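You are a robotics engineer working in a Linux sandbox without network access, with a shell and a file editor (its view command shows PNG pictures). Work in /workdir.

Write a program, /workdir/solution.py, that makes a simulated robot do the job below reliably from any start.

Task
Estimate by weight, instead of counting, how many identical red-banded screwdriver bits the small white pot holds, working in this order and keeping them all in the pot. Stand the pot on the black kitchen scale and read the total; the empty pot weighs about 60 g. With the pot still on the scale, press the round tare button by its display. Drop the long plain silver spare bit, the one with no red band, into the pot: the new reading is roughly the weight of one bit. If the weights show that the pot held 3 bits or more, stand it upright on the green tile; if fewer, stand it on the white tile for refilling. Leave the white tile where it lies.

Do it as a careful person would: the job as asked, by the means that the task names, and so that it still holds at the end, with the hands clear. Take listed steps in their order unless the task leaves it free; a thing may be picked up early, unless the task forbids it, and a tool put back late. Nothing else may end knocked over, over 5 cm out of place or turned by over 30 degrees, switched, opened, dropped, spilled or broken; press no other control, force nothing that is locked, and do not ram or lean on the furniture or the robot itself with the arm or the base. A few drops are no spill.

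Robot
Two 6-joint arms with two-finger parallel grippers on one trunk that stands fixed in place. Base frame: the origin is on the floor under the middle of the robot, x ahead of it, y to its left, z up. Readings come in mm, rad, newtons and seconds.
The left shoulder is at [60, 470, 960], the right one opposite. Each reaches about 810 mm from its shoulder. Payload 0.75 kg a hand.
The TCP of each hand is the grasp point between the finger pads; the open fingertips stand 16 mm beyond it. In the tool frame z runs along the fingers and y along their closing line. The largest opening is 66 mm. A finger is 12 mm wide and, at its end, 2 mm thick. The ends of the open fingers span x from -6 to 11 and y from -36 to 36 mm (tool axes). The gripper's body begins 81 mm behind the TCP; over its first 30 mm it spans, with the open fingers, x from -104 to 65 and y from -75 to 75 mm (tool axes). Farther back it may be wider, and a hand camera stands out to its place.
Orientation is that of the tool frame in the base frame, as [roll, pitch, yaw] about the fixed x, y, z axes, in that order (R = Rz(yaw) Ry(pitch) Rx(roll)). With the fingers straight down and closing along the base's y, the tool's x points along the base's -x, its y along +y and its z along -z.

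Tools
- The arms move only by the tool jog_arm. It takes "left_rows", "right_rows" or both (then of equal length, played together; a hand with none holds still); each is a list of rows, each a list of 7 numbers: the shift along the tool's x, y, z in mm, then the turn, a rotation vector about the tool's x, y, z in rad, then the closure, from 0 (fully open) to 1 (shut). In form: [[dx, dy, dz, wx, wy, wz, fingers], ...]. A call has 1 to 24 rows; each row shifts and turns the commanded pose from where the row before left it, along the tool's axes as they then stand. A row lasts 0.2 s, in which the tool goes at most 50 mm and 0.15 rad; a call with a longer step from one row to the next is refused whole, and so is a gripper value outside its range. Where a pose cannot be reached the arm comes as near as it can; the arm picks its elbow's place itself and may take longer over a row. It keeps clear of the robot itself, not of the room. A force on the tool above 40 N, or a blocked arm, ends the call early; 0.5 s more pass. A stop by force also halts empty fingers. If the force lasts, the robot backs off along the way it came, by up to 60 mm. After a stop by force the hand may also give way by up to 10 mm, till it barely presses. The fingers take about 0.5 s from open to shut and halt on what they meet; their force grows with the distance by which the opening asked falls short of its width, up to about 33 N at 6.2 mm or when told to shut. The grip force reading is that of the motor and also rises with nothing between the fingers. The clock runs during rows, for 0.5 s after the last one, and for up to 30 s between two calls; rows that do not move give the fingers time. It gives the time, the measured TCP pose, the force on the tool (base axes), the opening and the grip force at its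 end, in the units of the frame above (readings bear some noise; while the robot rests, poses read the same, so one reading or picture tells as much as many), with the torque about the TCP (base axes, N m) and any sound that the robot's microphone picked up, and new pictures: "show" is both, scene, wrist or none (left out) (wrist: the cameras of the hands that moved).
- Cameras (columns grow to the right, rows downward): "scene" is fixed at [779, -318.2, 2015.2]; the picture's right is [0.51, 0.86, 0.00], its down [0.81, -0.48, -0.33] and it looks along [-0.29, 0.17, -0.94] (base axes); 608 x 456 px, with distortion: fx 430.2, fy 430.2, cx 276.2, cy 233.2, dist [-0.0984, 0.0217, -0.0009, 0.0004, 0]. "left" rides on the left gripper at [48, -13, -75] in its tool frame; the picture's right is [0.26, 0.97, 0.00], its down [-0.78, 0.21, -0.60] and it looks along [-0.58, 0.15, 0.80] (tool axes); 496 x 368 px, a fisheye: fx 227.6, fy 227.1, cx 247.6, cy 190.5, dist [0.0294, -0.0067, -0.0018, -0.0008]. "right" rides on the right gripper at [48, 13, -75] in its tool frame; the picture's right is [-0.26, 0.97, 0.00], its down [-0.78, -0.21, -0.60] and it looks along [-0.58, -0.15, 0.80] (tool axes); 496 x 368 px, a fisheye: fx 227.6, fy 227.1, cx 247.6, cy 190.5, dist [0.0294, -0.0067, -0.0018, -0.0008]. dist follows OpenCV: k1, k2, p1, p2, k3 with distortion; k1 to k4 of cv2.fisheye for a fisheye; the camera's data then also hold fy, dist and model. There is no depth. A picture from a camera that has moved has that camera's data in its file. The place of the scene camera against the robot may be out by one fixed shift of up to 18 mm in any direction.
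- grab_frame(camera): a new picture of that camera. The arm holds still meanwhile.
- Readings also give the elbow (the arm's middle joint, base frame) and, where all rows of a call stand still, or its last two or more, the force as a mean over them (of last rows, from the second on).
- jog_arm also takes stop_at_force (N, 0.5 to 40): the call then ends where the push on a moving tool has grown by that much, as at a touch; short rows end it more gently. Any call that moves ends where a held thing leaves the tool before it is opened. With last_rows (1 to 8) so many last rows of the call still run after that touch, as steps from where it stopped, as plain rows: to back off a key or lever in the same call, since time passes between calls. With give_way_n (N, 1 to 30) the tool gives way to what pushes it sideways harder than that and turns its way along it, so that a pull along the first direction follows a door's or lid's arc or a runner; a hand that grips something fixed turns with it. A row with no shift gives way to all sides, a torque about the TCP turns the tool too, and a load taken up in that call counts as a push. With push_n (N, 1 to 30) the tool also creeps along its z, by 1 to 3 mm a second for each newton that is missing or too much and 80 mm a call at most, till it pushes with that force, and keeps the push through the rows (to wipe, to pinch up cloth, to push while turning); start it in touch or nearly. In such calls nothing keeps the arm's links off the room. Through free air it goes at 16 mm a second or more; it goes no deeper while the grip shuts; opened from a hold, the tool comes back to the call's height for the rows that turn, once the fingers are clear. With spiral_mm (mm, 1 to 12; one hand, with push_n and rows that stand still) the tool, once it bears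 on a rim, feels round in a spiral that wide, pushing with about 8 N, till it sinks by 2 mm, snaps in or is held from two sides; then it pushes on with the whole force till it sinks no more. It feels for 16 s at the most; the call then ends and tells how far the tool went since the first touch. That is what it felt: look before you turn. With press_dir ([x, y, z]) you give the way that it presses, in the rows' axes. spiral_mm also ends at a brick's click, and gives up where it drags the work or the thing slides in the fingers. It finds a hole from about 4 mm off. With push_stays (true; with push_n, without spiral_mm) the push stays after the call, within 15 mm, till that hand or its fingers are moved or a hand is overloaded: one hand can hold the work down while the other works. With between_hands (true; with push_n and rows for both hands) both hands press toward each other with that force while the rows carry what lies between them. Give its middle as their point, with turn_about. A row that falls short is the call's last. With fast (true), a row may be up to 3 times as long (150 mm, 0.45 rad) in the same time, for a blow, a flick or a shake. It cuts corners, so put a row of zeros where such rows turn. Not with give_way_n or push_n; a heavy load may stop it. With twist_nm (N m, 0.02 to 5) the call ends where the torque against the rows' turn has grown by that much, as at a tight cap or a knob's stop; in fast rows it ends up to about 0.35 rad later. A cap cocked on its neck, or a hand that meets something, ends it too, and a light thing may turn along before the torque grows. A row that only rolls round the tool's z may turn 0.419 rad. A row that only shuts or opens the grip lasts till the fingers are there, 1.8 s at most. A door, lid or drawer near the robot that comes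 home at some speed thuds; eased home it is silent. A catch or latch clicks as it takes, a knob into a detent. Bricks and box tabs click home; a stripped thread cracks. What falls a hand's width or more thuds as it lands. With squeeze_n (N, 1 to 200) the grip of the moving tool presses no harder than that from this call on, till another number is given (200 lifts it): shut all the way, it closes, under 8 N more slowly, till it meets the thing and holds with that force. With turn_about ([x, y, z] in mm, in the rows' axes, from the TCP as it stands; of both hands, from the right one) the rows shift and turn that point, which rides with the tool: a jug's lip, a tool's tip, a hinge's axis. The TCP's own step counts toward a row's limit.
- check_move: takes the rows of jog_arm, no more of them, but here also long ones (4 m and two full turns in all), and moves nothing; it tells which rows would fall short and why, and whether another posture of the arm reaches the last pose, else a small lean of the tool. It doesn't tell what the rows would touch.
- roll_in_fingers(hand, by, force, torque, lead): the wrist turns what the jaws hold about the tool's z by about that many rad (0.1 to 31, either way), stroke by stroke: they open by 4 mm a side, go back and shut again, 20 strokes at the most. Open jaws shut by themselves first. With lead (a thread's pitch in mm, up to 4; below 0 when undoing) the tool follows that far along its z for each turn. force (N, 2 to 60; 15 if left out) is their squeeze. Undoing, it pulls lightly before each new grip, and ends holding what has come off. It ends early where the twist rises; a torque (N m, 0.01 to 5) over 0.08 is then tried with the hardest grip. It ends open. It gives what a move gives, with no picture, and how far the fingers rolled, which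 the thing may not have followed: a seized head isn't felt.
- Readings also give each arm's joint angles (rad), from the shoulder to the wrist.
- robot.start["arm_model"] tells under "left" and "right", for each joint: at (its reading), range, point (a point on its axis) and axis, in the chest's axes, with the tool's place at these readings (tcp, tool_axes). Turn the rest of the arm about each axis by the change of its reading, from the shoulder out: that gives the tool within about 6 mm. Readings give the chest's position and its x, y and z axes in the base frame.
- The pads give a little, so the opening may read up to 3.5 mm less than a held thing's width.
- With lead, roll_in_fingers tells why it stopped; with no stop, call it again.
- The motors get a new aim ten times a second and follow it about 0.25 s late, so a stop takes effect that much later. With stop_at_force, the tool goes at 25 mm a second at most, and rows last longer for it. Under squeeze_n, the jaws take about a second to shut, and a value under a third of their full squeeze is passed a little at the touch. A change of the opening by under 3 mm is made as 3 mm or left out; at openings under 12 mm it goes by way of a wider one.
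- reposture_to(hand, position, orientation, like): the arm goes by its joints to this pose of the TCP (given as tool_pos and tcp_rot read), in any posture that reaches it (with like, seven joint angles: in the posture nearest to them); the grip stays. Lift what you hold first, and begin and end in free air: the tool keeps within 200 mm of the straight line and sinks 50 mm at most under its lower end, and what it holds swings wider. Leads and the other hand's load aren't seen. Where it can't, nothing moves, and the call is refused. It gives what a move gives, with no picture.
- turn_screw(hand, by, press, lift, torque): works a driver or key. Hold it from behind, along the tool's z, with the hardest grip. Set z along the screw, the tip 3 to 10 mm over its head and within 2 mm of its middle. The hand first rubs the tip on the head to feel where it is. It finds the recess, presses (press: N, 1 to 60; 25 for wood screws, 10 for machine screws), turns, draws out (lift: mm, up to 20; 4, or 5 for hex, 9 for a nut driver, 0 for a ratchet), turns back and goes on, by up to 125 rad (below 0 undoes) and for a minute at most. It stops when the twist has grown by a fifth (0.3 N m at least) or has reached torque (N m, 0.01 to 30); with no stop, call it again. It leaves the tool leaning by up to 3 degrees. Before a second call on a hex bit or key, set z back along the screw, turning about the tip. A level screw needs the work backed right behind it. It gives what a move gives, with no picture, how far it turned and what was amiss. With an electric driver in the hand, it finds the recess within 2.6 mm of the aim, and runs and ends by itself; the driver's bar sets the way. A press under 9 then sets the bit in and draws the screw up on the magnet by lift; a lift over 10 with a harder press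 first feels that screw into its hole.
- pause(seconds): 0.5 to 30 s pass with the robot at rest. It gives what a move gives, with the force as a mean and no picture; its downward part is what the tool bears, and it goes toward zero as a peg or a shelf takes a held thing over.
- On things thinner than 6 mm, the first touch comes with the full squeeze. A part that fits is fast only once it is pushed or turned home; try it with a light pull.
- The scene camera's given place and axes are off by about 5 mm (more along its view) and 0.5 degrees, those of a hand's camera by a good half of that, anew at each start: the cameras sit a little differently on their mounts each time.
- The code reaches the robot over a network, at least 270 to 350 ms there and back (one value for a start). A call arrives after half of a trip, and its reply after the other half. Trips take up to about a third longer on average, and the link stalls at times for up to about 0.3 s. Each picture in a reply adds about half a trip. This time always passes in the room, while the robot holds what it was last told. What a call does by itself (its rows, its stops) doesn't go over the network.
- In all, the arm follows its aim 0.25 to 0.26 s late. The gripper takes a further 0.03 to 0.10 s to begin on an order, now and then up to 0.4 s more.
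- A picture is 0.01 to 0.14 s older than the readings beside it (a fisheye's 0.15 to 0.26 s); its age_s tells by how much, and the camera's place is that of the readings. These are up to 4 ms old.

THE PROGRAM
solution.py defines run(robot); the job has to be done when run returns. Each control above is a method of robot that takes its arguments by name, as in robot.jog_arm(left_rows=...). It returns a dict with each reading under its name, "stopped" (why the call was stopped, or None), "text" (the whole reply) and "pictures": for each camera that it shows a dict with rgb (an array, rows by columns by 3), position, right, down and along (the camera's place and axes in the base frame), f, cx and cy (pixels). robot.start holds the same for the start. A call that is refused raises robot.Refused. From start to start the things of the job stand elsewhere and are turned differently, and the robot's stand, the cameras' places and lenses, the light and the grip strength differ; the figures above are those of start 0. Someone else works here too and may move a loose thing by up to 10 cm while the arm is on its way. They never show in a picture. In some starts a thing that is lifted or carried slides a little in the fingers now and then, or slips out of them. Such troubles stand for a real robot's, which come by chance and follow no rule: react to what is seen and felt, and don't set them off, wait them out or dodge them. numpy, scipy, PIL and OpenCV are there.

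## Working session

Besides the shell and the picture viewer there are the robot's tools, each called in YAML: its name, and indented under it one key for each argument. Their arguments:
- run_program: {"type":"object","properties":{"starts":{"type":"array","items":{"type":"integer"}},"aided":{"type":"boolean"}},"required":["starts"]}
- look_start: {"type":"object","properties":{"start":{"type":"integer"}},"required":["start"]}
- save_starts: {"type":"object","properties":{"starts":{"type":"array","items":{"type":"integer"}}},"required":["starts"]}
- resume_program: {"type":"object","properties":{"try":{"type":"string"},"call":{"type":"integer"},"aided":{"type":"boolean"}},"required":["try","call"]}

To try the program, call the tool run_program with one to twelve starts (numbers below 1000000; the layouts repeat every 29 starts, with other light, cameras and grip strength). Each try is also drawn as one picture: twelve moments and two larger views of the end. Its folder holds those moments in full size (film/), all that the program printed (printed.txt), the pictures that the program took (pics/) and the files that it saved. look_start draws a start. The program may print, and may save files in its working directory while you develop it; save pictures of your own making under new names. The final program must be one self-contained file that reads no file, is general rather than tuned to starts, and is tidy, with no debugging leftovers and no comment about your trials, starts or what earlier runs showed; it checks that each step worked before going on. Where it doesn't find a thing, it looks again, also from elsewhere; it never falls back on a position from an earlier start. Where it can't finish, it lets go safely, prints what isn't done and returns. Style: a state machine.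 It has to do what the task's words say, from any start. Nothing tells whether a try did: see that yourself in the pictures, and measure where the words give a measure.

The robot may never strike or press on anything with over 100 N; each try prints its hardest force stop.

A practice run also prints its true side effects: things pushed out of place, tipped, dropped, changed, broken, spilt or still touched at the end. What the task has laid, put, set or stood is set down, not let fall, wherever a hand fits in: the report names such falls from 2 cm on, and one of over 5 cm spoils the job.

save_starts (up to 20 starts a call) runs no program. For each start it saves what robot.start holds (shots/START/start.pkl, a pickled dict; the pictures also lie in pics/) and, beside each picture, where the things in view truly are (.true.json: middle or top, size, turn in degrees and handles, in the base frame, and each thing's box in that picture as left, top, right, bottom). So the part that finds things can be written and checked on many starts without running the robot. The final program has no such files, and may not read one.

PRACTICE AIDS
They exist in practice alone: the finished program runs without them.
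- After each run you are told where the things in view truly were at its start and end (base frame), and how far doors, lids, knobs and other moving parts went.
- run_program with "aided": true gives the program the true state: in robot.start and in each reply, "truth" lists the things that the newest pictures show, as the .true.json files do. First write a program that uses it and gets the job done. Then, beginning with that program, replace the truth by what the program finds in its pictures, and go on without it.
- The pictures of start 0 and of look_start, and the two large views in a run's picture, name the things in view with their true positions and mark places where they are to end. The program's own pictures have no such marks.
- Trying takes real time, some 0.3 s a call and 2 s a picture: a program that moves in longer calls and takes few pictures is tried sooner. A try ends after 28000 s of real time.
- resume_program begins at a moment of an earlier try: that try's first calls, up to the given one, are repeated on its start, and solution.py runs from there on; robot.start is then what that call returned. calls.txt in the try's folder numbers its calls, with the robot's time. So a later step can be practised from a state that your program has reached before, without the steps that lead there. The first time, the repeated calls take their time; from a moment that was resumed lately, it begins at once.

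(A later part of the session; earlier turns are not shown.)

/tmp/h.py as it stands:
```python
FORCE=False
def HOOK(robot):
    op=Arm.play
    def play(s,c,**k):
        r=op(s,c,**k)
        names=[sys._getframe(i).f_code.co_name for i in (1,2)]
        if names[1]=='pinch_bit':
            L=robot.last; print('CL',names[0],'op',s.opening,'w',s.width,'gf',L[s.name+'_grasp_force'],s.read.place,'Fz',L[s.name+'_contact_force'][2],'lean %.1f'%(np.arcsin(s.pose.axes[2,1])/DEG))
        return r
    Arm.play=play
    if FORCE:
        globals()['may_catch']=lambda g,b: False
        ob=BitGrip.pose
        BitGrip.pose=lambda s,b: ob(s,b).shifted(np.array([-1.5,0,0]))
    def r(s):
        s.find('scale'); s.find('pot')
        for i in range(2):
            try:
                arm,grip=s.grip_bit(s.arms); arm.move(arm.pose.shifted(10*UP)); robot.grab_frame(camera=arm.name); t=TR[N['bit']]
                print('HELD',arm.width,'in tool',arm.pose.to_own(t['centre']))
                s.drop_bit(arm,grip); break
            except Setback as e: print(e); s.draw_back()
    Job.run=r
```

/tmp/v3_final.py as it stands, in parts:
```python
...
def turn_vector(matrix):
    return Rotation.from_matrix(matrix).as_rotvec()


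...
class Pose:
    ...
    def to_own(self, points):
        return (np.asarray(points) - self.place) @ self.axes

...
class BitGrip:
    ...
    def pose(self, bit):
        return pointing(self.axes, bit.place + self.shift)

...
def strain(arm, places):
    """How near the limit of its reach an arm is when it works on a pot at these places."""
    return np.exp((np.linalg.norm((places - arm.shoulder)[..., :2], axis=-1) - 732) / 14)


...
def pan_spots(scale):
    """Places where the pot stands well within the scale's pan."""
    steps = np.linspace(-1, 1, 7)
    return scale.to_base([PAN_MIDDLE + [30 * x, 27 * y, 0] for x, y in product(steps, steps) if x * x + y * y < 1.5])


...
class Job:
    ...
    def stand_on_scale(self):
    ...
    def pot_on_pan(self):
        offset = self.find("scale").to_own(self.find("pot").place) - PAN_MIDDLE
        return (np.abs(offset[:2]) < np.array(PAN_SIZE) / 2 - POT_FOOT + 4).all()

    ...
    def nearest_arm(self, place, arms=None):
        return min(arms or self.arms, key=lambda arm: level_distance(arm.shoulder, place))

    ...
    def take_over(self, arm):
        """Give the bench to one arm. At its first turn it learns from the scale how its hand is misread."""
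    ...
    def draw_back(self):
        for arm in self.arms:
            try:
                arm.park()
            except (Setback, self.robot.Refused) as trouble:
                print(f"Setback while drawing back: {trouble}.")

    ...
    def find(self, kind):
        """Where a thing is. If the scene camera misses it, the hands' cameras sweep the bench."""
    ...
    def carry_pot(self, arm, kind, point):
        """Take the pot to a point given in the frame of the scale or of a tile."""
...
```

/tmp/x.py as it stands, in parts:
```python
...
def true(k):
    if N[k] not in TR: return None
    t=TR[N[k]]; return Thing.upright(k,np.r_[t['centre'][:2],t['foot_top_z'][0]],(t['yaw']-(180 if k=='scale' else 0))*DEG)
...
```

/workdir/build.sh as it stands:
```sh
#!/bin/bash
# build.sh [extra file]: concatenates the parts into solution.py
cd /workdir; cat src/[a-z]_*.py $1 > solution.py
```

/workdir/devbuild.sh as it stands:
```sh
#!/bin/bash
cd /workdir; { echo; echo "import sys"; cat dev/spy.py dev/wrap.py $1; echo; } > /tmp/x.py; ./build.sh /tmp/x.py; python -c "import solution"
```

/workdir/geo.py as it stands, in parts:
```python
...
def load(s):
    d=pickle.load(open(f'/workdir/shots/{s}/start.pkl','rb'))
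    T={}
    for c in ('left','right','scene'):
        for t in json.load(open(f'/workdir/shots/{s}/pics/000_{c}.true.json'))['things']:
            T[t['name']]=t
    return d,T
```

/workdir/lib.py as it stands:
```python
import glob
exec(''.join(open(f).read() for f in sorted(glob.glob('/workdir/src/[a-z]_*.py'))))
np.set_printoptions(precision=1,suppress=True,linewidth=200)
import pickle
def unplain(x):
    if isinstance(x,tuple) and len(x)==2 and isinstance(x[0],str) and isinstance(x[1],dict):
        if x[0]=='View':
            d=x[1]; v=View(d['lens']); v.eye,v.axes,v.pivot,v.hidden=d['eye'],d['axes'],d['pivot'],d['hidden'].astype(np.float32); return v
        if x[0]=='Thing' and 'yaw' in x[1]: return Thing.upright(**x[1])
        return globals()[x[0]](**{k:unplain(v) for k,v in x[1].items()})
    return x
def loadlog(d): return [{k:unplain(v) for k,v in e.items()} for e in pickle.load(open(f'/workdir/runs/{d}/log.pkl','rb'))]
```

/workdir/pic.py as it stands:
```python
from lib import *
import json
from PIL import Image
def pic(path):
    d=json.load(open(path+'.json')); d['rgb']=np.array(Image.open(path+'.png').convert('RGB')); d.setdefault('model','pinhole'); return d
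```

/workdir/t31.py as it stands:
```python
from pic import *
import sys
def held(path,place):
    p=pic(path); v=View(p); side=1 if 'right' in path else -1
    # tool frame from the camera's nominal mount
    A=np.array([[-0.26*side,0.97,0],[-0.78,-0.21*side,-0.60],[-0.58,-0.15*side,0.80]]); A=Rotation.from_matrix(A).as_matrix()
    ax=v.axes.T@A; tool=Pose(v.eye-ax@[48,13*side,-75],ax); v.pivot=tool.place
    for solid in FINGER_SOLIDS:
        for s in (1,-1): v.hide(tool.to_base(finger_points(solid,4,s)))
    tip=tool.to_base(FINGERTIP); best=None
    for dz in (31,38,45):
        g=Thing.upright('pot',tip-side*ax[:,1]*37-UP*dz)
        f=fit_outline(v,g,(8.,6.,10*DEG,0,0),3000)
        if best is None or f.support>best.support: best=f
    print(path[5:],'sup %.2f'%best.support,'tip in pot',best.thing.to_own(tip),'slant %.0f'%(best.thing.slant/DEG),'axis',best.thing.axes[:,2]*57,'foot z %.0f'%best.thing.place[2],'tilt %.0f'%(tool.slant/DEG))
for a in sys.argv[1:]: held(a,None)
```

```bash
cd /workdir && cat dev/spy.py dev/wrap.py; ls dev; cat > t33.py <<'EOF'
import sys,glob,io,contextlib
from multiprocessing import Pool
sys.argv=sys.argv[:1]
exec(open('t31.py').read())
def one(d):
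    fs=sorted(f[:-4] for f in glob.glob(d+'/pics/*.png') if 'scene' not in f and '/000_' not in f)
    out=io.StringIO()
    with contextlib.redirect_stdout(out):
        for f in fs[3:5]:
            try: held(f,None)
            except Exception as e: print(f,e)
    return out.getvalue().strip().split('\n')[-1]
ds=[d for d in sorted(glob.glob('runs/0[345]*')) if int(d[5:8]) in range(31,52) and glob.glob(d+'/pics/*.png')]
with Pool(4) as p:
    for r in p.map(one,ds): print(r)
EOF
nproc; timeout 550 python3 t33.py > /tmp/t33.txt; wc -l /tmp/t33.txt; cut -c1-150 /tmp/t33.txt
```

```text
import pickle
np.set_printoptions(precision=1,suppress=True,linewidth=200)
N={'pot':'glue pot','scale':'kitchen scale','green tile':'green subway tile','white tile':'white subway tile','bit':'long driver bit'}
LOG=[]; TR={}
class Spy:
    def __init__(s,r): s.r=r; s.start=r.start; s.Refused=r.Refused; s.n=-1; s.note(r.start)
    def note(s,r):
        for t in r.get('truth',[]): TR[t['name']]=t
        s.last=r; s.n+=1; s.clock=r['clock'] if 'clock' in r else s.clock; return r
    def __getattr__(s,n): return lambda **k: s.note(getattr(s.r,n)(**k))
def true(k):
    if N[k] not in TR: return None
    t=TR[N[k]]; return Thing.upright(k,np.r_[t['centre'][:2],t['foot_top_z'][0]],(t['yaw']-(180 if k=='scale' else 0))*DEG)
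def plain(x):
    if isinstance(x,View): return ('View',dict(lens=x.lens,eye=x.eye,axes=x.axes,pivot=x.pivot,hidden=x.hidden>0))
    if isinstance(x,(Thing,Pose,Fit)): return (type(x).__name__,{k:plain(v) for k,v in vars(x).items()})
    return x
def keep(**k): LOG.append({a:plain(b) for a,b in k.items()})
import sys,builtins
_run=run
def run(robot):
    robot=Spy(robot); MV=[]; DET=open('detail.txt','w')
    def dp(*a): builtins.print(*a,file=DET)
    def both(*a): dp('[%.0f]'%robot.clock,*a); builtins.print('[%.0f]'%robot.clock,*a)
    globals()['print']=both
    of=Arm.follow
    def follow(s,path):
        r=of(s,path); qc=s.inverse(s.aim,s.joints)
        MV.append(dict(h=s.name,q=s.joints,des=path[-1],qc=qc,fall=s.falling.copy(),run=r[1],extra=s.extra_lag.copy(),F=robot.last[s.name+'_contact_force'],caller=sys._getframe(1).f_code.co_name))
        g=s.forward(path[-1])[0].place
        dp('      #%d'%robot.n,s.name[0],sys._getframe(1).f_code.co_name,g,'err',s.read.place-g,'el %.2f'%s.joints[2],'tilt %.0f'%(np.arccos(-s.pose.axes[2,2])/DEG),'F %.0f'%np.linalg.norm(robot.last[s.name+'_contact_force']),'w',s.width)
        return r
    Arm.follow=follow
    op=Arm.play
    def play(s,c,**k):
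        r=op(s,c,**k)
        if r: both('STOP',s.name,r,'el %.2f'%s.joints[2],'w',s.width,robot.last[s.name+'_contact_force'])
        snd=[l for l in robot.last['text'].split('\n') if 'sound' in l or 'hear' in l or 'short' in l]
        if snd: (dp if snd==['heard: click'] else both)('NOTE',snd)
        return r
    Arm.play=play
    oft=Job.fit_near
    def ft(s,view,kind,spread):
        f=oft(s,view,kind,spread); g=s.things[kind]; t=true(kind); c=sys._getframe(1); name=c.f_code.co_name
        if name=='refit': name=c.f_back.f_code.co_name
        keep(view=view,guess=g,fit=f,true=t,kind=kind,spread=spread,tag=name,tilt=TR.get(N[kind],{}).get('tilt'))
        dp('  FIT',len(LOG)-1,name,kind,'sup %.2f %.2f'%(f.support,f.in_sight),'step',f.thing.place-g.place,'cam',f.camera_turn/DEG,*(['slant %.0f'%(f.thing.slant/DEG)] if f.thing.slant>.02 else []),*(('true',f.thing.place-t.place,'tilt',TR[N[kind]].get('tilt')) if t else ()))
        return f
    Job.fit_near=ft
    ord_=read_display
    def rd(view,fit):
        ink,px=display_ink(view,fit)
        if ink is not None: dp('  OCR %.2f %.2f %d'%max(match_number(ink,c,b*px) for c in(1,2,3) for b in(.5,.9,1.3)))
        else: dp('  OCR hidden')
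        return ord_(view,fit)
    globals()['read_display']=rd
    osi=Job.search_in
    def si(s,view,kind):
        osi(s,view,kind); t=true(kind); dp('  SEARCH',len(LOG),'hand' if view.from_hand else 'scene',kind,s.things[kind].place if kind in s.things else None,t.place if t else '')
        if kind in('bit','pot'): keep(view=view,kind=kind,tag='search',true=t,found=s.things.get(kind))
    Job.search_in=si
    if 'HOOK' in globals(): HOOK(robot)
    try: _run(robot)
    finally: pickle.dump(LOG,open('log.pkl','wb')); pickle.dump(MV,open('mv.pkl','wb')); DET.close()
exp1.py
exp2.py
exp3.py
exp4.py
h_bit.py
h_bitdrop.py
h_drop.py
h_edge.py
h_rep.py
h_white.py
hook_flip.py
spy.py
wrap.py
2
108 /tmp/t33.txt
031_start1015/pics/018_right sup 0.83 tip in pot [-25.   22.5  28.9] slant 9 axis [-7.8  4.  56.3] foot z 903 tilt 37
031_start10159/pics/017_right sup 0.91 tip in pot [-15.2  35.4  24. ] slant 6 axis [-5.1  2.4 56.7] foot z 900 tilt 33
031_start11175/pics/017_right sup 0.81 tip in pot [-15.7  29.4  28.8] slant 1 axis [-0.9  1.  57. ] foot z 896 tilt 38
031_start12191/pics/017_right sup 0.94 tip in pot [-9.8 32.7 29.6] slant 4 axis [-1.8 -3.6 56.9] foot z 896 tilt 33
031_start2031/pics/023_right sup 0.10 tip in pot [-18.4  26.5  39.1] slant 1 axis [-1.1  0.6 57. ] foot z 988 tilt 18
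031_start3047/pics/017_right sup 0.90 tip in pot [-12.9  33.6  29.8] slant 1 axis [-0.2  0.6 57. ] foot z 893 tilt 26
031_start4063/pics/017_right sup 0.72 tip in pot [-17.4  33.5  30. ] slant 8 axis [-5.6  5.3 56.5] foot z 899 tilt 38
031_start5079/pics/017_right sup 0.90 tip in pot [-14.7  32.   32.8] slant 2 axis [-1.6 -1.  57. ] foot z 890 tilt 37
031_start6095/pics/017_right sup 0.88 tip in pot [-8.8 34.5 24.4] slant 3 axis [-0.1 -3.  56.9] foot z 897 tilt 32
031_start7111/pics/017_right sup 0.86 tip in pot [-16.3  31.7  28.7] slant 8 axis [-4.1  7.1 56.4] foot z 900 tilt 35
031_start8127/pics/018_left sup 0.75 tip in pot [-24.8 -26.7  28.3] slant 1 axis [-0.5 -0.6 57. ] foot z 858 tilt 44
031_start9143/pics/018_right sup 0.84 tip in pot [-21.4  29.7  30.8] slant 7 axis [-5.4  3.7 56.6] foot z 900 tilt 38
032_start13207/pics/017_right sup 0.92 tip in pot [-10.7  33.8  29.7] slant 9 axis [ 0.2 -9.  56.3] foot z 888 tilt 36
032_start14223/pics/018_right sup 0.90 tip in pot [-19.3  33.9  29. ] slant 4 axis [-2.8 -2.3 56.9] foot z 899 tilt 36
032_start15239/pics/017_right sup 0.92 tip in pot [-16.4  31.1  30.7] slant 2 axis [-1.7 -1.7 57. ] foot z 896 tilt 35
032_start16255/pics/017_right sup 0.94 tip in pot [-15.8  35.6  32.4] slant 4 axis [-0.5 -4.  56.9] foot z 886 tilt 38
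032_start17271/pics/017_right sup 0.89 tip in pot [-12.6  33.5  26.8] slant 0 axis [ 0.2 -0.3 57. ] foot z 896 tilt 36
032_start18287/pics/017_right sup 0.75 tip in pot [-9.1 36.4 23.9] slant 4 axis [-0.4 -3.5 56.9] foot z 895 tilt 33
032_start19303/pics/031_right sup 0.29 tip in pot [21.8 39.8 28.9] slant 11 axis [11.2 -0.7 55.9] foot z 1005 tilt 9
032_start20319/pics/017_right sup 0.78 tip in pot [-9.7 33.9 29.2] slant 2 axis [-1.9 -0.1 57. ] foot z 895 tilt 40
032_start21335/pics/017_right sup 0.76 tip in pot [-11.6  36.6  30.9] slant 3 axis [-3.   1.3 56.9] foot z 893 tilt 38
032_start22351/pics/018_right sup 0.81 tip in pot [-8.4 36.3 25.9] slant 1 axis [-0.9 -0.9 57. ] foot z 893 tilt 38
032_start23367/pics/017_right sup 0.94 tip in pot [-20.3  34.3  32.3] slant 4 axis [-4.   2.  56.8] foot z 894 tilt 33
032_start24383/pics/018_right sup 0.93 tip in pot [-14.6  33.4  30.7] slant 2 axis [ 0.5  2.3 57. ] foot z 894 tilt 26
033_start13207/pics/018_right sup 0.91 tip in pot [-11.8  33.8  30.5] slant 8 axis [-1.6 -7.5 56.5] foot z 895 tilt 37
033_start16255/pics/017_right sup 0.90 tip in pot [-15.2  35.7  31.9] slant 4 axis [-0.7 -4.1 56.8] foot z 888 tilt 38
033_start23367/pics/017_right sup 0.94 tip in pot [-21.1  34.   32.9] slant 5 axis [-4.4  2.3 56.8] foot z 894 tilt 33



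042_start16255/pics/032_right sup 0.26 tip in pot [-37.8   9.8  45.3] slant 3 axis [-2.  -1.8 56.9] foot z 825 tilt 1
042_start19303/pics/027_right sup 0.15 tip in pot [-37.3  -4.4  45.1] slant 0 axis [ 0. -0. 57.] foot z 821 tilt 0
042_start537/pics/027_right sup 0.30 tip in pot [-34.5  14.4  45.3] slant 3 axis [-1.4 -2.1 56.9] foot z 823 tilt 2
042_start540/pics/028_right sup 0.19 tip in pot [-37.5  -4.2  46.2] slant 3 axis [-2.6 -0.5 56.9] foot z 825 tilt 1
043_start16255/pics/020_right sup 0.23 tip in pot [-37.4  40.1  23.6] slant 12 axis [11.2 -3.1 55.8] foot z 1000 tilt 12
043_start19303/pics/027_right sup 0.18 tip in pot [-35.6  -5.4  39.7] slant 5 axis [ 4.4  1.2 56.8] foot z 825 tilt 7
043_start537/pics/027_right sup 0.25 tip in pot [-33.6  19.4  48.9] slant 8 axis [-1.9 -8.1 56.4] foot z 818 tilt 6
043_start540/pics/027_right sup 0.16 tip in pot [-36.7   1.   32.9] slant 4 axis [ 4.  -0.6 56.9] foot z 836 tilt 6
044_start30/pics/017_right sup 0.83 tip in pot [-5.5 33.5 27.2] slant 1 axis [-1.  -0.8 57. ] foot z 904 tilt 40
044_start503/pics/017_right sup 0.90 tip in pot [-12.6  34.3  28.8] slant 1 axis [-0.9  1.1 57. ] foot z 901 tilt 38
044_start505/pics/018_right sup 0.88 tip in pot [-16.4  33.3  33.3] slant 7 axis [-2.5 -6.4 56.6] foot z 908 tilt 40
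044_start516/pics/017_right sup 0.95 tip in pot [-11.4  31.1  28.7] slant 3 axis [ 0.   2.7 56.9] foot z 901 tilt 26
044_start517/pics/017_right sup 0.92 tip in pot [-11.6  33.7  26.3] slant 5 axis [ 1.9 -4.1 56.8] foot z 897 tilt 20
044_start518/pics/017_right sup 0.85 tip in pot [-11.   35.8  28.2] slant 4 axis [-0.5  3.9 56.9] foot z 900 tilt 33
044_start519/pics/018_right sup 0.90 tip in pot [-9.3 33.7 30.5] slant 5 axis [-0.4 -5.2 56.8] foot z 908 tilt 46
044_start520/pics/017_right sup 0.89 tip in pot [-19.1  33.1  25.7] slant 9 axis [-6.1  7.1 56.2] foot z 910 tilt 31
044_start525/pics/017_right sup 0.68 tip in pot [-14.1  34.8  30. ] slant 8 axis [-6.   5.8 56.4] foot z 905 tilt 41
044_start535/pics/017_right sup 0.89 tip in pot [-18.8  32.4  31.4] slant 2 axis [-1.9 -1.4 57. ] foot z 902 tilt 34
044_start544/pics/017_right sup 0.92 tip in pot [-11.4  34.2  29.5] slant 4 axis [-3.5  1.9 56.9] foot z 912 tilt 33
044_start597/pics/017_right sup 0.83 tip in pot [-13.7  34.4  32.6] slant 2 axis [ 0.1 -1.8 57. ] foot z 896 tilt 35
045_start25399/pics/017_right sup 0.92 tip in pot [-12.5  34.5  30.5] slant 3 axis [ 1.8 -2.9 56.9] foot z 900 tilt 20
045_start26415/pics/017_right sup 0.85 tip in pot [-11.6  36.1  30.5] slant 2 axis [ 1.   1.7 57. ] foot z 897 tilt 34
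045_start27431/pics/017_right sup 0.78 tip in pot [-7.9 34.4 31.2] slant 4 axis [-1.5 -3.6 56.9] foot z 899 tilt 46
045_start28447/pics/017_right sup 0.91 tip in pot [-21.4  31.7  30.1] slant 7 axis [-4.4  5.9 56.5] foot z 905 tilt 28
045_start29463/pics/018_right sup 0.80 tip in pot [-11.7  36.1  29.9] slant 2 axis [-2.  -1.1 57. ] foot z 909 tilt 37
045_start30479/pics/019_right sup 0.80 tip in pot [-23.5  23.4  28.9] slant 8 axis [-6.6  4.2 56.5] foot z 909 tilt 37
045_start31495/pics/017_right sup 0.85 tip in pot [-18.1  34.5  29.8] slant 2 axis [-1.3 -0.8 57. ] foot z 902 tilt 39
045_start32511/pics/017_right sup 0.90 tip in pot [-13.5  32.4  26.8] slant 3 axis [-2.4 -2.3 56.9] foot z 903 tilt 27
045_start33527/pics/017_right sup 0.73 tip in pot [-14.7  35.3  25.7] slant 8 axis [-6.   5.3 56.4] foot z 905 tilt 41
045_start34543/pics/017_right sup 0.90 tip in pot [-19.6  31.7  28.6] slant 2 axis [-1.8 -0.7 57. ] foot z 904 tilt 37
045_start35559/pics/017_right sup 0.90 tip in pot [-13.9  33.7  28.6] slant 2 axis [ 1.3 -1.6 57. ] foot z 897 tilt 31
045_start36575/pics/018_right sup 0.83 tip in pot [-20.2  37.2  28.5] slant 9 axis [-4.3  8.1 56.3] foot z 908 tilt 34
046_start37591/pics/018_left sup 0.72 tip in pot [-27.2 -29.5  32.6] slant 1 axis [-1.1 -0.9 57. ] foot z 855 tilt 47
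046_start38607/pics/017_right sup 0.87 tip in pot [-21.   28.6  28. ] slant 11 axis [-10.6   0.6  56. ] foot z 911 tilt 40
046_start39623/pics/017_right sup 0.90 tip in pot [-14.3  33.1  30.7] slant 4 axis [-3.8  1.6 56.8] foot z 900 tilt 36
046_start40639/pics/017_right sup 0.85 tip in pot [-6.9 31.  29.4] slant 1 axis [-0.7  0.6 57. ] foot z 899 tilt 38
046_start41655/pics/017_right sup 0.88 tip in pot [-12.2  32.3  32.1] slant 9 axis [-5.5 -6.4 56.4] foot z 902 tilt 33
046_start42671/pics/017_right sup 0.88 tip in pot [-10.7  33.5  29.4] slant 7 axis [-2.8 -6.4 56.6] foot z 908 tilt 40
046_start43687/pics/017_right sup 0.87 tip in pot [-12.6  34.8  26.5] slant 4 axis [-4.   0.  56.9] foot z 907 tilt 37
046_start44703/pics/017_right sup 0.86 tip in pot [-20.8  32.   29.6] slant 3 axis [-3.1 -1.4 56.9] foot z 905 tilt 38
046_start45719/pics/018_right sup 0.88 tip in pot [-12.   34.3  25.7] slant 5 axis [-0.7 -4.5 56.8] foot z 909 tilt 38
046_start46735/pics/018_right sup 0.85 tip in pot [-15.3  33.7  30.6] slant 2 axis [-0.1 -1.8 57. ] foot z 902 tilt 37
046_start47751/pics/017_right sup 0.81 tip in pot [-11.6  32.9  31. ] slant 1 axis [ 0.2 -1.3 57. ] foot z 897 tilt 33
046_start48767/pics/018_right sup 0.89 tip in pot [-12.8  33.3  28.8] slant 2 axis [-1.  -1.9 57. ] foot z 907 tilt 37
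047_start19/pics/019_right sup 0.83 tip in pot [-19.7  31.1  29.5] slant 2 axis [-1.8  0.1 57. ] foot z 860 tilt 40
047_start19303/pics/019_right sup 0.96 tip in pot [-20.5  31.6  29.5] slant 2 axis [-0.  -2.2 57. ] foot z 857 tilt 37
047_start28/pics/019_right sup 0.92 tip in pot [-17.   35.   31.4] slant 3 axis [ 0.4 -3.  56.9] foot z 856 tilt 37
047_start3/pics/019_right sup 0.84 tip in pot [-18.7  33.8  30.1] slant 4 axis [-2.3  3.1 56.9] foot z 859 tilt 42
047_start39623/pics/018_right sup 0.95 tip in pot [-15.6  33.5  29.7] slant 2 axis [-0.4 -1.5 57. ] foot z 857 tilt 37
048_start30/pics/019_right sup 0.94 tip in pot [-8.4 32.3 28. ] slant 2 axis [-0.6 -1.6 57. ] foot z 860 tilt 40
048_start39623/pics/019_right sup 0.96 tip in pot [-16.4  33.2  30.5] slant 1 axis [-0.5 -1.2 57. ] foot z 857 tilt 34
048_start536/pics/019_right sup 0.98 tip in pot [-23.2  32.4  29.6] slant 3 axis [-1.9 -2.  56.9] foot z 864 tilt 39
049_start39623/pics/017_right sup 0.89 tip in pot [-14.2  33.2  31.7] slant 4 axis [-3.   1.8 56.9] foot z 902 tilt 37
049_start536/pics/018_right sup 0.93 tip in pot [-18.2  32.5  31. ] slant 3 axis [-1.2 -2.2 56.9] foot z 906 tilt 39
050_start49783/pics/017_right sup 0.92 tip in pot [-17.9  31.5  31.8] slant 1 axis [-1.  -0.2 57. ] foot z 899 tilt 40
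050_start50799/pics/017_right sup 0.78 tip in pot [-10.5  37.   29.4] slant 6 axis [-5.5 -0.3 56.7] foot z 907 tilt 38
050_start51815/pics/017_right sup 0.86 tip in pot [-17.   27.2  42.5] slant 8 axis [-3.1 -6.8 56.5] foot z 887 tilt 39
050_start52831/pics/017_right sup 0.86 tip in pot [-9.  36.5 26. ] slant 4 axis [-3.7  0.9 56.9] foot z 908 tilt 33
050_start53847/pics/017_right sup 0.94 tip in pot [-13.1  32.8  28.8] slant 2 axis [-0.2  2.4 56.9] foot z 902 tilt 27
050_start54863/pics/018_right sup 0.94 tip in pot [-9.8 32.8 33.2] slant 5 axis [ 0.8 -4.9 56.8] foot z 896 tilt 21
050_start55879/pics/017_right sup 0.90 tip in pot [-10.9  34.8  27.3] slant 2 axis [ 0.3  2.4 57. ] foot z 902 tilt 34
050_start56895/pics/018_right sup 0.90 tip in pot [-14.   36.   43.9] slant 11 axis [ -1.9 -11.1  55.9] foot z 892 tilt 46
050_start57911/pics/017_right sup 0.89 tip in pot [-21.9  29.   29.9] slant 7 axis [-4.   5.2 56.6] foot z 903 tilt 28
050_start58927/pics/017_right sup 0.78 tip in pot [-16.1  34.2  30.4] slant 3 axis [-2.7  1.4 56.9] foot z 905 tilt 37
050_start59943/pics/018_right sup 0.81 tip in pot [-29.8  23.2  27.2] slant 8 axis [-7.6  2.4 56.4] foot z 908 tilt 37
050_start60959/pics/017_right sup 0.88 tip in pot [-12.3  35.5  30.8] slant 2 axis [-1.2 -1.6 57. ] foot z 899 tilt 40
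051_start61975/pics/017_right sup 0.95 tip in pot [-10.6  35.4  24.1] slant 1 axis [-0.2 -0.9 57. ] foot z 901 tilt 27
051_start62991/pics/017_right sup 0.68 tip in pot [-13.   34.   24.3] slant 8 axis [-6.6  4.5 56.4] foot z 907 tilt 41
051_start64007/pics/017_right sup 0.87 tip in pot [-8.4 32.5 23.8] slant 2 axis [-1.8 -1.5 57. ] foot z 907 tilt 37
051_start65023/pics/017_right sup 0.85 tip in pot [-11.6  32.9  29.7] slant 4 axis [ 2.5 -3.1 56.9] foot z 898 tilt 32
051_start66039/pics/017_right sup 0.82 tip in pot [-19.9  30.1  30.8] slant 9 axis [-5.1  7.5 56.3] foot z 903 tilt 35
051_start67055/pics/021_left sup 0.78 tip in pot [-27.4 -27.2  30.7] slant 2 axis [-0.3 -1.7 57. ] foot z 857 tilt 47
051_start68071/pics/018_right sup 0.85 tip in pot [-15.7  34.2  29.2] slant 10 axis [-8.9  4.5 56.1] foot z 909 tilt 41
051_start69087/pics/017_right sup 0.90 tip in pot [-15.9  32.8  32.9] slant 4 axis [-3.9  1.8 56.8] foot z 899 tilt 36
051_start70103/pics/017_right sup 0.96 tip in pot [-18.3  30.3  37.7] slant 12 axis [-9.1 -7.5 55.8] foot z 886 tilt 38
051_start71119/pics/017_right sup 0.97 tip in pot [-13.5  34.   27.9] slant 8 axis [-6.8 -3.2 56.5] foot z 907 tilt 33
051_start72135/pics/017_right sup 0.79 tip in pot [-9.1 37.5 32.1] slant 8 axis [-5.2 -6.3 56.4] foot z 901 tilt 39
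051_start73151/pics/017_right sup 0.87 tip in pot [-10.3  33.2  26. ] slant 4 axis [-3.9 -0.3 56.9] foot z 906 tilt 34
```

```bash
cd /workdir && cat > dev/h_first.py <<'EOF'
def _first(self):
    ob=Job.bring_pot
    def bp(s,arm,hold,*p):
        w=arm.width
        h=ob(s,arm,hold,*p)
        print('hold tip',h.to_own(FINGERTIP),'was',hold.to_own(FINGERTIP),'turn',turn_vector(h.axes@hold.axes.T)/DEG,'w',w,arm.width)
        return h
    Job.bring_pot=bp
    try: self.stand_on_scale()
    except Setback as t: print('setback',t)
    self.draw_back()
Job.run=_first
EOF
(cat dev/h_first.py; echo "POT_GRIP_DEPTH=27.0") > /tmp/h.py; ./devbuild.sh /tmp/h.py; cat t_grip.py | head -40
```

```text
from lib import *
from geo import load
import time
class R:
    def __init__(s,S): s.start=S
S,T=load(2); arms=[Arm(R(S),n) for n in('right','left')]
rng=np.random.default_rng(0)
for sy,px,py in((-132,623,-149),(-36,592,-32),(133,591,93)):
    th={'scale':Thing.upright('scale',np.array([620.,sy,860])),'pot':Thing.upright('pot',np.array([px,py,878.]))}
    C=Counter(); t0=time.time(); n=0
    while n<40:
        p=np.array([rng.uniform(510,700),rng.uniform(sy-170,py+20),860.]); b=Thing.upright('bit',p,rng.uniform(0,np.pi))
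        pts=b.to_base([[x,0,0] for x in(-25,-12,0,12,25)])
        on=th['scale'].distance(p)<-3
        if on: b.place[2]=878
        if (not on and th['scale'].distance(pts).min()<2) or th['pot'].distance(pts).min()<-1: continue
        near=min(th['pot'].distance(pts).min(),99 if on else th['scale'].distance(pts).min())
        if near>25: continue
        n+=1; th['bit']=b
        t1=time.time()
        try: arm,g=best_bit_grip(arms,th); C[(arm.name,'pan' if on else 'bench','ends' if g.opening>40 else 'across')]+=1
        except Setback: C[('pan' if on else 'bench','none')]+=1; print('  none',p,'yaw %.0f near %.0f'%(b.yaw/DEG,near),on)
    print(sy,dict(C),(time.time()-t0)/40)
```

run_program:
  starts: [70103,51815,56895,2031]

```text
start 70103: the program ran to its end; ended at 62 s after 29 calls; force stops 0; side effects: none; picture: runs/062_start70103/film.png
truly, at the start (base frame, mm): glue pot middle [680.0, -300.0, 885.0], turned -20.0 degrees; kitchen scale pan top [654.0, -98.0, 878.0], turned 180.0 degrees; kitchen scale tare button middle [599.0, 6.0, 879.0], slid to -0.0 (shut 0.0, open 2.0); long driver bit middle [560.0, -368.0, 863.0], turned -4.0 degrees; green subway tile middle [624.0, 177.0, 864.0], turned 3.0 degrees; white subway tile middle [569.0, -503.0, 864.0], turned 113.0 degrees
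truly, at the end (base frame, mm): glue pot middle [645.0, -105.0, 903.0], turned -12.0 degrees; kitchen scale pan top [654.0, -98.0, 878.0], turned 180.0 degrees; kitchen scale tare button middle [599.0, 6.0, 879.0], slid to -0.0 (shut 0.0, open 2.0); long driver bit middle [560.0, -368.0, 863.0], turned -4.0 degrees; green subway tile middle [624.0, 177.0, 864.0], turned 3.0 degrees; white subway tile middle [569.0, -503.0, 864.0], turned 113.0 degrees; patched panel middle [620.0, 480.0, 869.0], turned -90.0 degrees
truly, parts that move: kitchen scale tare button slides from 0 (shut) to 2 (open) mm: -0 at the start, -0 to -0 on the way, -0 at the end; trim bench middle drawer slides from 0 (shut) to 360 (open) mm: 0 at the start, 0 to 0 on the way, 0 at the end; trim bench right drawer slides from 0 (shut) to 360 (open) mm: 0 at the start, 0 to 0 on the way, 0 at the end
[34] hold tip [-5.3 34.3 19.8] was [-8.1 34.9 21.4] turn [ 3.3 -1.7  1.1] w 7.4 7.4
[39] hold tip [-5.3 34.4 21.1] was [-5.3 34.3 19.8] turn [ 1.2 -1.  -0.5] w 7.4 7.4

start 51815: the program ran to its end; ended at 59 s after 30 calls; force stops 0; side effects: none; picture: runs/062_start51815/film.png
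truly, at the start (base frame, mm): glue pot middle [605.0, -217.0, 885.0], turned -177.0 degrees; kitchen scale pan top [620.0, -47.0, 878.0], turned 180.0 degrees; kitchen scale tare button middle [565.0, 57.0, 879.0], slid to -0.0 (shut 0.0, open 2.0); long driver bit middle [575.0, -331.0, 863.0], turned -115.0 degrees; green subway tile middle [658.0, 184.0, 864.0], turned 176.0 degrees; white subway tile middle [614.0, -469.0, 864.0], turned -7.0 degrees; kitchen scale middle [620.0, -29.0, 869.0], turned 180.0 degrees
truly, at the end (base frame, mm): glue pot middle [608.0, -59.0, 903.0], turned -158.0 degrees; kitchen scale pan top [620.0, -47.0, 878.0], turned 180.0 degrees; kitchen scale tare button middle [565.0, 57.0, 879.0], slid to -0.0 (shut 0.0, open 2.0); long driver bit middle [575.0, -331.0, 863.0], turned -115.0 degrees; green subway tile middle [658.0, 184.0, 864.0], turned 176.0 degrees; white subway tile middle [614.0, -469.0, 864.0], turned -7.0 degrees; patched panel middle [620.0, 630.0, 869.0], turned -90.0 degrees
truly, parts that move: kitchen scale tare button slides from 0 (shut) to 2 (open) mm: -0 at the start, -0 to -0 on the way, -0 at the end; trim bench middle drawer slides from 0 (shut) to 360 (open) mm: 0 at the start, 0 to 0 on the way, 0 at the end; trim bench right drawer slides from 0 (shut) to 360 (open) mm: 0 at the start, 0 to 0 on the way, 0 at the end
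[34] hold tip [-11.3  33.3  22. ] was [-11.8  35.9  23.8] turn [ 2.6 -2.9 -1.8] w 6.7 6.7
[38] hold tip [-13.6  32.2  22.6] was [-11.3  33.3  22. ] turn [-0.3 -3.8 -1.4] w 6.7 5.2

start 56895: the program ran to its end; ended at 56 s after 25 calls; force stops 0; side effects: none; picture: runs/062_start56895/film.png
truly, at the start (base frame, mm): glue pot middle [725.0, -239.0, 885.0], turned 76.0 degrees; kitchen scale pan top [620.0, -81.0, 878.0], turned 180.0 degrees; kitchen scale tare button middle [565.0, 23.0, 879.0], slid to -0.0 (shut 0.0, open 2.0); long driver bit middle [593.0, -293.0, 863.0], turned -134.0 degrees; green subway tile middle [685.0, 153.0, 864.0], turned -1.0 degrees; white subway tile middle [562.0, -403.0, 864.0], turned -178.0 degrees; kitchen scale middle [620.0, -63.0, 869.0], turned 180.0 degrees
truly, at the end (base frame, mm): glue pot middle [726.0, -234.0, 885.0], turned 104.0 degrees; kitchen scale pan top [620.0, -81.0, 878.0], turned 180.0 degrees; kitchen scale tare button middle [565.0, 23.0, 879.0], slid to -0.0 (shut 0.0, open 2.0); long driver bit middle [593.0, -293.0, 863.0], turned -134.0 degrees; green subway tile middle [685.0, 153.0, 864.0], turned -1.0 degrees; white subway tile middle [562.0, -403.0, 864.0], turned -178.0 degrees; patched panel middle [620.0, 430.0, 869.0], turned -90.0 degrees
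truly, parts that move: kitchen scale tare button slides from 0 (shut) to 2 (open) mm: -0 at the start, -0 to -0 on the way, -0 at the end; trim bench middle drawer slides from 0 (shut) to 360 (open) mm: 0 at the start, 0 to 0 on the way, 0 at the end; trim bench right drawer slides from 0 (shut) to 360 (open) mm: 0 at the start, 0 to 0 on the way, 0 at the end
[36] hold tip [-8.5 35.3 20. ] was [-5.4 38.  23.5] turn [-6.6 -3.2  2.4] w 9.2 3.6
[48] setback the pot is sliding out of the fingers

start 2031: the program ran to its end; ended at 64 s after 30 calls; force stops 0; side effects: none; picture: runs/062_start2031/film.png
truly, at the start (base frame, mm): glue pot middle [607.0, -244.0, 885.0], turned 74.0 degrees; kitchen scale pan top [620.0, -54.0, 878.0], turned 180.0 degrees; kitchen scale tare button middle [565.0, 50.0, 879.0], slid to -0.0 (shut 0.0, open 2.0); long driver bit middle [547.0, -345.0, 863.0], turned -147.0 degrees; green subway tile middle [638.0, 149.0, 864.0], turned -164.0 degrees; white subway tile middle [630.0, -460.0, 864.0], turned -8.0 degrees; kitchen scale middle [620.0, -36.0, 869.0], turned 180.0 degrees
truly, at the end (base frame, mm): glue pot middle [613.0, -62.0, 903.0], turned 84.0 degrees; kitchen scale pan top [620.0, -54.0, 878.0], turned 180.0 degrees; kitchen scale tare button middle [565.0, 50.0, 879.0], slid to -0.0 (shut 0.0, open 2.0); long driver bit middle [547.0, -345.0, 863.0], turned -147.0 degrees; green subway tile middle [638.0, 149.0, 864.0], turned -164.0 degrees; white subway tile middle [630.0, -460.0, 864.0], turned -8.0 degrees; patched panel middle [620.0, 630.0, 869.0], turned -90.0 degrees
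truly, parts that move: kitchen scale tare button slides from 0 (shut) to 2 (open) mm: -0 at the start, -0 to -0 on the way, -0 at the end; trim bench middle drawer slides from 0 (shut) to 360 (open) mm: 0 at the start, 0 to 0 on the way, 0 at the end; trim bench right drawer slides from 0 (shut) to 360 (open) mm: 0 at the start, 0 to 0 on the way, 0 at the end
[36] hold tip [-10.4  33.4  22. ] was [-12.4  36.3  23.7] turn [ 3.  -3.2 -0.6] w 6.5 6.5
[40] hold tip [-10.6  33.1  22.9] was [-10.4  33.4  22. ] turn [ 0.5 -0.7 -0.3] w 6.5 6.5
```

```bash
cd /workdir && (cat dev/h_first.py; echo "POT_GRIP_DEPTH=19.0") > /tmp/h.py; ./devbuild.sh /tmp/h.py
```

```text
(no output)
```

run_program:
  starts: [70103,51815,56895,2031]

```text
start 70103: the program ran to its end; ended at 62 s after 29 calls; force stops 0; side effects: none; picture: runs/063_start70103/film.png
truly, at the start (base frame, mm): glue pot middle [680.0, -300.0, 885.0], turned -20.0 degrees; kitchen scale pan top [654.0, -98.0, 878.0], turned 180.0 degrees; kitchen scale tare button middle [599.0, 6.0, 879.0], slid to -0.0 (shut 0.0, open 2.0); long driver bit middle [560.0, -368.0, 863.0], turned -4.0 degrees; green subway tile middle [624.0, 177.0, 864.0], turned 3.0 degrees; white subway tile middle [569.0, -503.0, 864.0], turned 113.0 degrees
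truly, at the end (base frame, mm): glue pot middle [646.0, -105.0, 903.0], turned -6.0 degrees; kitchen scale pan top [654.0, -98.0, 878.0], turned -180.0 degrees; kitchen scale tare button middle [599.0, 6.0, 879.0], slid to -0.0 (shut 0.0, open 2.0); long driver bit middle [560.0, -368.0, 863.0], turned -4.0 degrees; green subway tile middle [624.0, 177.0, 864.0], turned 3.0 degrees; white subway tile middle [569.0, -503.0, 864.0], turned 113.0 degrees; patched panel middle [620.0, 480.0, 869.0], turned -90.0 degrees
truly, parts that move: kitchen scale tare button slides from 0 (shut) to 2 (open) mm: -0 at the start, -0 to -0 on the way, -0 at the end; trim bench middle drawer slides from 0 (shut) to 360 (open) mm: 0 at the start, 0 to 0 on the way, 0 at the end; trim bench right drawer slides from 0 (shut) to 360 (open) mm: 0 at the start, 0 to 0 on the way, 0 at the end
[34] hold tip [-9.8 34.3 27.8] was [-12.4  34.8  28.5] turn [ 3.1 -1.5  0.8] w 4.8 4.8
[38] hold tip [-11.   33.4  27.9] was [-9.8 34.3 27.8] turn [-0.6 -3.5  0. ] w 4.8 4.1

start 51815: the program ran to its end; ended at 57 s after 29 calls; force stops 0; side effects: none; picture: runs/063_start51815/film.png
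truly, at the start (base frame, mm): glue pot middle [605.0, -217.0, 885.0], turned -177.0 degrees; kitchen scale pan top [620.0, -47.0, 878.0], turned 180.0 degrees; kitchen scale tare button middle [565.0, 57.0, 879.0], slid to -0.0 (shut 0.0, open 2.0); long driver bit middle [575.0, -331.0, 863.0], turned -115.0 degrees; green subway tile middle [658.0, 184.0, 864.0], turned 176.0 degrees; white subway tile middle [614.0, -469.0, 864.0], turned -7.0 degrees; kitchen scale middle [620.0, -29.0, 869.0], turned 180.0 degrees
truly, at the end (base frame, mm): glue pot middle [614.0, -54.0, 903.0], turned -170.0 degrees; kitchen scale pan top [620.0, -47.0, 878.0], turned 180.0 degrees; kitchen scale tare button middle [565.0, 57.0, 879.0], slid to -0.0 (shut 0.0, open 2.0); long driver bit middle [575.0, -331.0, 863.0], turned -115.0 degrees; green subway tile middle [658.0, 184.0, 864.0], turned 176.0 degrees; white subway tile middle [614.0, -469.0, 864.0], turned -7.0 degrees; patched panel middle [620.0, 630.0, 869.0], turned -90.0 degrees
truly, parts that move: kitchen scale tare button slides from 0 (shut) to 2 (open) mm: -0 at the start, -0 to -0 on the way, -0 at the end; trim bench middle drawer slides from 0 (shut) to 360 (open) mm: 0 at the start, 0 to 0 on the way, 0 at the end; trim bench right drawer slides from 0 (shut) to 360 (open) mm: 0 at the start, 0 to 0 on the way, 0 at the end
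[32] hold tip [-16.   33.1  28.5] was [-17.6  33.   29.4] turn [ 2.8 -2.2  0.5] w 5.5 5.5
[36] hold tip [-15.5  32.6  29. ] was [-16.   33.1  28.5] turn [ 1.  -0.7 -0.3] w 5.5 5.5

start 56895: the program ran to its end; ended at 62 s after 31 calls; force stops 0; side effects: none; picture: runs/063_start56895/film.png
truly, at the start (base frame, mm): glue pot middle [725.0, -239.0, 885.0], turned 76.0 degrees; kitchen scale pan top [620.0, -81.0, 878.0], turned 180.0 degrees; kitchen scale tare button middle [565.0, 23.0, 879.0], slid to -0.0 (shut 0.0, open 2.0); long driver bit middle [593.0, -293.0, 863.0], turned -134.0 degrees; green subway tile middle [685.0, 153.0, 864.0], turned -1.0 degrees; white subway tile middle [562.0, -403.0, 864.0], turned -178.0 degrees; kitchen scale middle [620.0, -63.0, 869.0], turned 180.0 degrees
truly, at the end (base frame, mm): glue pot middle [623.0, -80.0, 903.0], turned 87.0 degrees; kitchen scale pan top [620.0, -81.0, 878.0], turned -180.0 degrees; kitchen scale tare button middle [565.0, 23.0, 879.0], slid to -0.0 (shut 0.0, open 2.0); long driver bit middle [593.0, -293.0, 863.0], turned -134.0 degrees; green subway tile middle [685.0, 153.0, 864.0], turned -1.0 degrees; white subway tile middle [562.0, -403.0, 864.0], turned -178.0 degrees; patched panel middle [620.0, 430.0, 869.0], turned -90.0 degrees
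truly, parts that move: kitchen scale tare button slides from 0 (shut) to 2 (open) mm: -0 at the start, -0 to -0 on the way, -0 at the end; trim bench middle drawer slides from 0 (shut) to 360 (open) mm: 0 at the start, 0 to 0 on the way, 0 at the end; trim bench right drawer slides from 0 (shut) to 360 (open) mm: 0 at the start, 0 to 0 on the way, 0 at the end; trim bench left drawer slides from 0 (shut) to 360 (open) mm: 0 at the start, 0 to 0 on the way, 0 at the end
[34] hold tip [-8.8 35.5 28.3] was [-11.2  37.8  29.5] turn [ 3.1 -2.5 -0.2] w 6.2 6.2
[39] hold tip [-8.8 35.4 29. ] was [-8.8 35.5 28.3] turn [ 0.9 -1.  -0.5] w 6.2 6.2

start 2031: the program ran to its end; ended at 62 s after 30 calls; force stops 0; side effects: none; picture: runs/063_start2031/film.png
truly, at the start (base frame, mm): glue pot middle [607.0, -244.0, 885.0], turned 74.0 degrees; kitchen scale pan top [620.0, -54.0, 878.0], turned 180.0 degrees; kitchen scale tare button middle [565.0, 50.0, 879.0], slid to -0.0 (shut 0.0, open 2.0); long driver bit middle [547.0, -345.0, 863.0], turned -147.0 degrees; green subway tile middle [638.0, 149.0, 864.0], turned -164.0 degrees; white subway tile middle [630.0, -460.0, 864.0], turned -8.0 degrees; kitchen scale middle [620.0, -36.0, 869.0], turned 180.0 degrees
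truly, at the end (base frame, mm): glue pot middle [611.0, -62.0, 903.0], turned 84.0 degrees; kitchen scale pan top [620.0, -54.0, 878.0], turned 180.0 degrees; kitchen scale tare button middle [565.0, 50.0, 879.0], slid to -0.0 (shut 0.0, open 2.0); long driver bit middle [547.0, -345.0, 863.0], turned -147.0 degrees; green subway tile middle [638.0, 149.0, 864.0], turned -164.0 degrees; white subway tile middle [630.0, -460.0, 864.0], turned -8.0 degrees; patched panel middle [620.0, 630.0, 869.0], turned -90.0 degrees
truly, parts that move: kitchen scale tare button slides from 0 (shut) to 2 (open) mm: -0 at the start, -0 to -0 on the way, -0 at the end; trim bench middle drawer slides from 0 (shut) to 360 (open) mm: 0 at the start, 0 to 0 on the way, 0 at the end; trim bench right drawer slides from 0 (shut) to 360 (open) mm: 0 at the start, 0 to 0 on the way, 0 at the end
[35] hold tip [-13.4  32.5  28.8] was [-16.3  33.6  30.5] turn [ 1.5 -1.9  2. ] w 5.5 5.5
[39] hold tip [-15.3  31.5  29.8] was [-13.4  32.5  28.8] turn [-0.1 -5.3 -0.2] w 5.5 4.7
```

```bash
cd /workdir && cat > dev/h_many.py <<'EOF'
DEPTHS=[19.0,25.0]; CYCLES=24
def _many(self):
    import builtins
    F=open('cycles.txt','w'); rec={}
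    def log(*a): builtins.print(*a,file=F); F.flush()
    globals()['print']=log
    ob=Job.bring_pot
    def bp(s,arm,hold,*p):
        w=arm.width
        try: h=ob(s,arm,hold,*p)
        except Setback:
            log('  LOST d',POT_GRIP_DEPTH,'leg',len(p),'w',w,arm.width); raise
        a,b=hold.to_own(FINGERTIP),h.to_own(FINGERTIP)
        log('  B d',POT_GRIP_DEPTH,'leg',len(p),'tilt %.0f'%(arm.pose.slant/DEG),'tipz %.1f %.1f'%(a[2],b[2]),'turn',turn_vector(h.axes@hold.axes.T)/DEG,'w',w,arm.width,'truetilt',TR['glue pot'].get('tilt'),'t %.0f'%s.robot.clock)
        return h
    Job.bring_pot=bp
    def bits():
        T=[t for t in self.robot.last.get('truth',[]) if t['name']=='driver bit']; p=TR['glue pot']
        return [(round(t['centre'][2]-p['foot_top_z'][0]),round((t['yaw']-p['yaw']+90)%180-90),t.get('tilt')) for t in T]
    rng=np.random.default_rng(1)
    arm=self.nearest_arm(self.find('pot').place); self.take_over(arm)
    home=self.things['scale'].to_own(self.things['pot'].place)*[1,1,0]
    for k in range(CYCLES):
        globals()['POT_GRIP_DEPTH']=DEPTHS[(k//2)%len(DEPTHS)]
        try:
            self.find('pot'); sc=self.find('scale')
            if self.pot_on_pan(): point=home
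            else:
                sp=pan_spots(sc); st=strain(arm,sp); ok=np.flatnonzero(st<max(st.min()*1.5,0.7)); point=sc.to_own(sp[rng.choice(ok)])
            log('cycle',k)
            self.carry_pot(arm,'scale',point)
            log('  bits',bits())
        except (Setback,self.robot.Refused) as t:
            log('  SETBACK',t); self.draw_back()
    self.draw_back()
Job.run=_many
EOF
./devbuild.sh dev/h_many.py; python3 - <<'EOF'
import json,glob
f=glob.glob('/workdir/shots/*/pics/*scene.true.json')[0]
d=json.load(open(f)); print(str(d)[:900])
EOF
```

```text
{'time_s': 0.0, 'things': [{'name': 'glue pot', 'centre': [702.0, -208.0, 885.0], 'size': [80.0, 78.0, 50.0], 'yaw': -45.0, 'tilt': 0, 'foot_top_z': [860.0, 910.0], 'box': [118, 181, 164, 228]}, {'name': 'kitchen scale pan', 'top': [620.0, -41.0, 878.0], 'size': [146.0, 140.0], 'yaw': -180.0}, {'name': 'kitchen scale tare button', 'centre': [565.0, 63.0, 879.0], 'handles': [[565.0, 63.0, 881.0]], 'moves': 'slides', 'axis': [0.0, 0.0, -1.0], 'now': -0.0, 'shut_open': [0.0, 2.0], 'box': [268, 301, 278, 311]}, {'name': 'long driver bit', 'centre': [643.0, -292.0, 863.0], 'size': [50.0, 7.0, 6.0], 'yaw': 156.0, 'tilt': 1, 'foot_top_z': [859.0, 866.0], 'box': [144, 157, 171, 161]}, {'name': 'green subway tile', 'centre': [613.0, 195.0, 864.0], 'size': [150.0, 74.0, 8.0], 'yaw': -138.0, 'tilt': 0, 'foot_top_z': [860.0, 868.0], 'box': [245, 339, 316, 435]}, {'name': 'white subway tile', 'centre
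```

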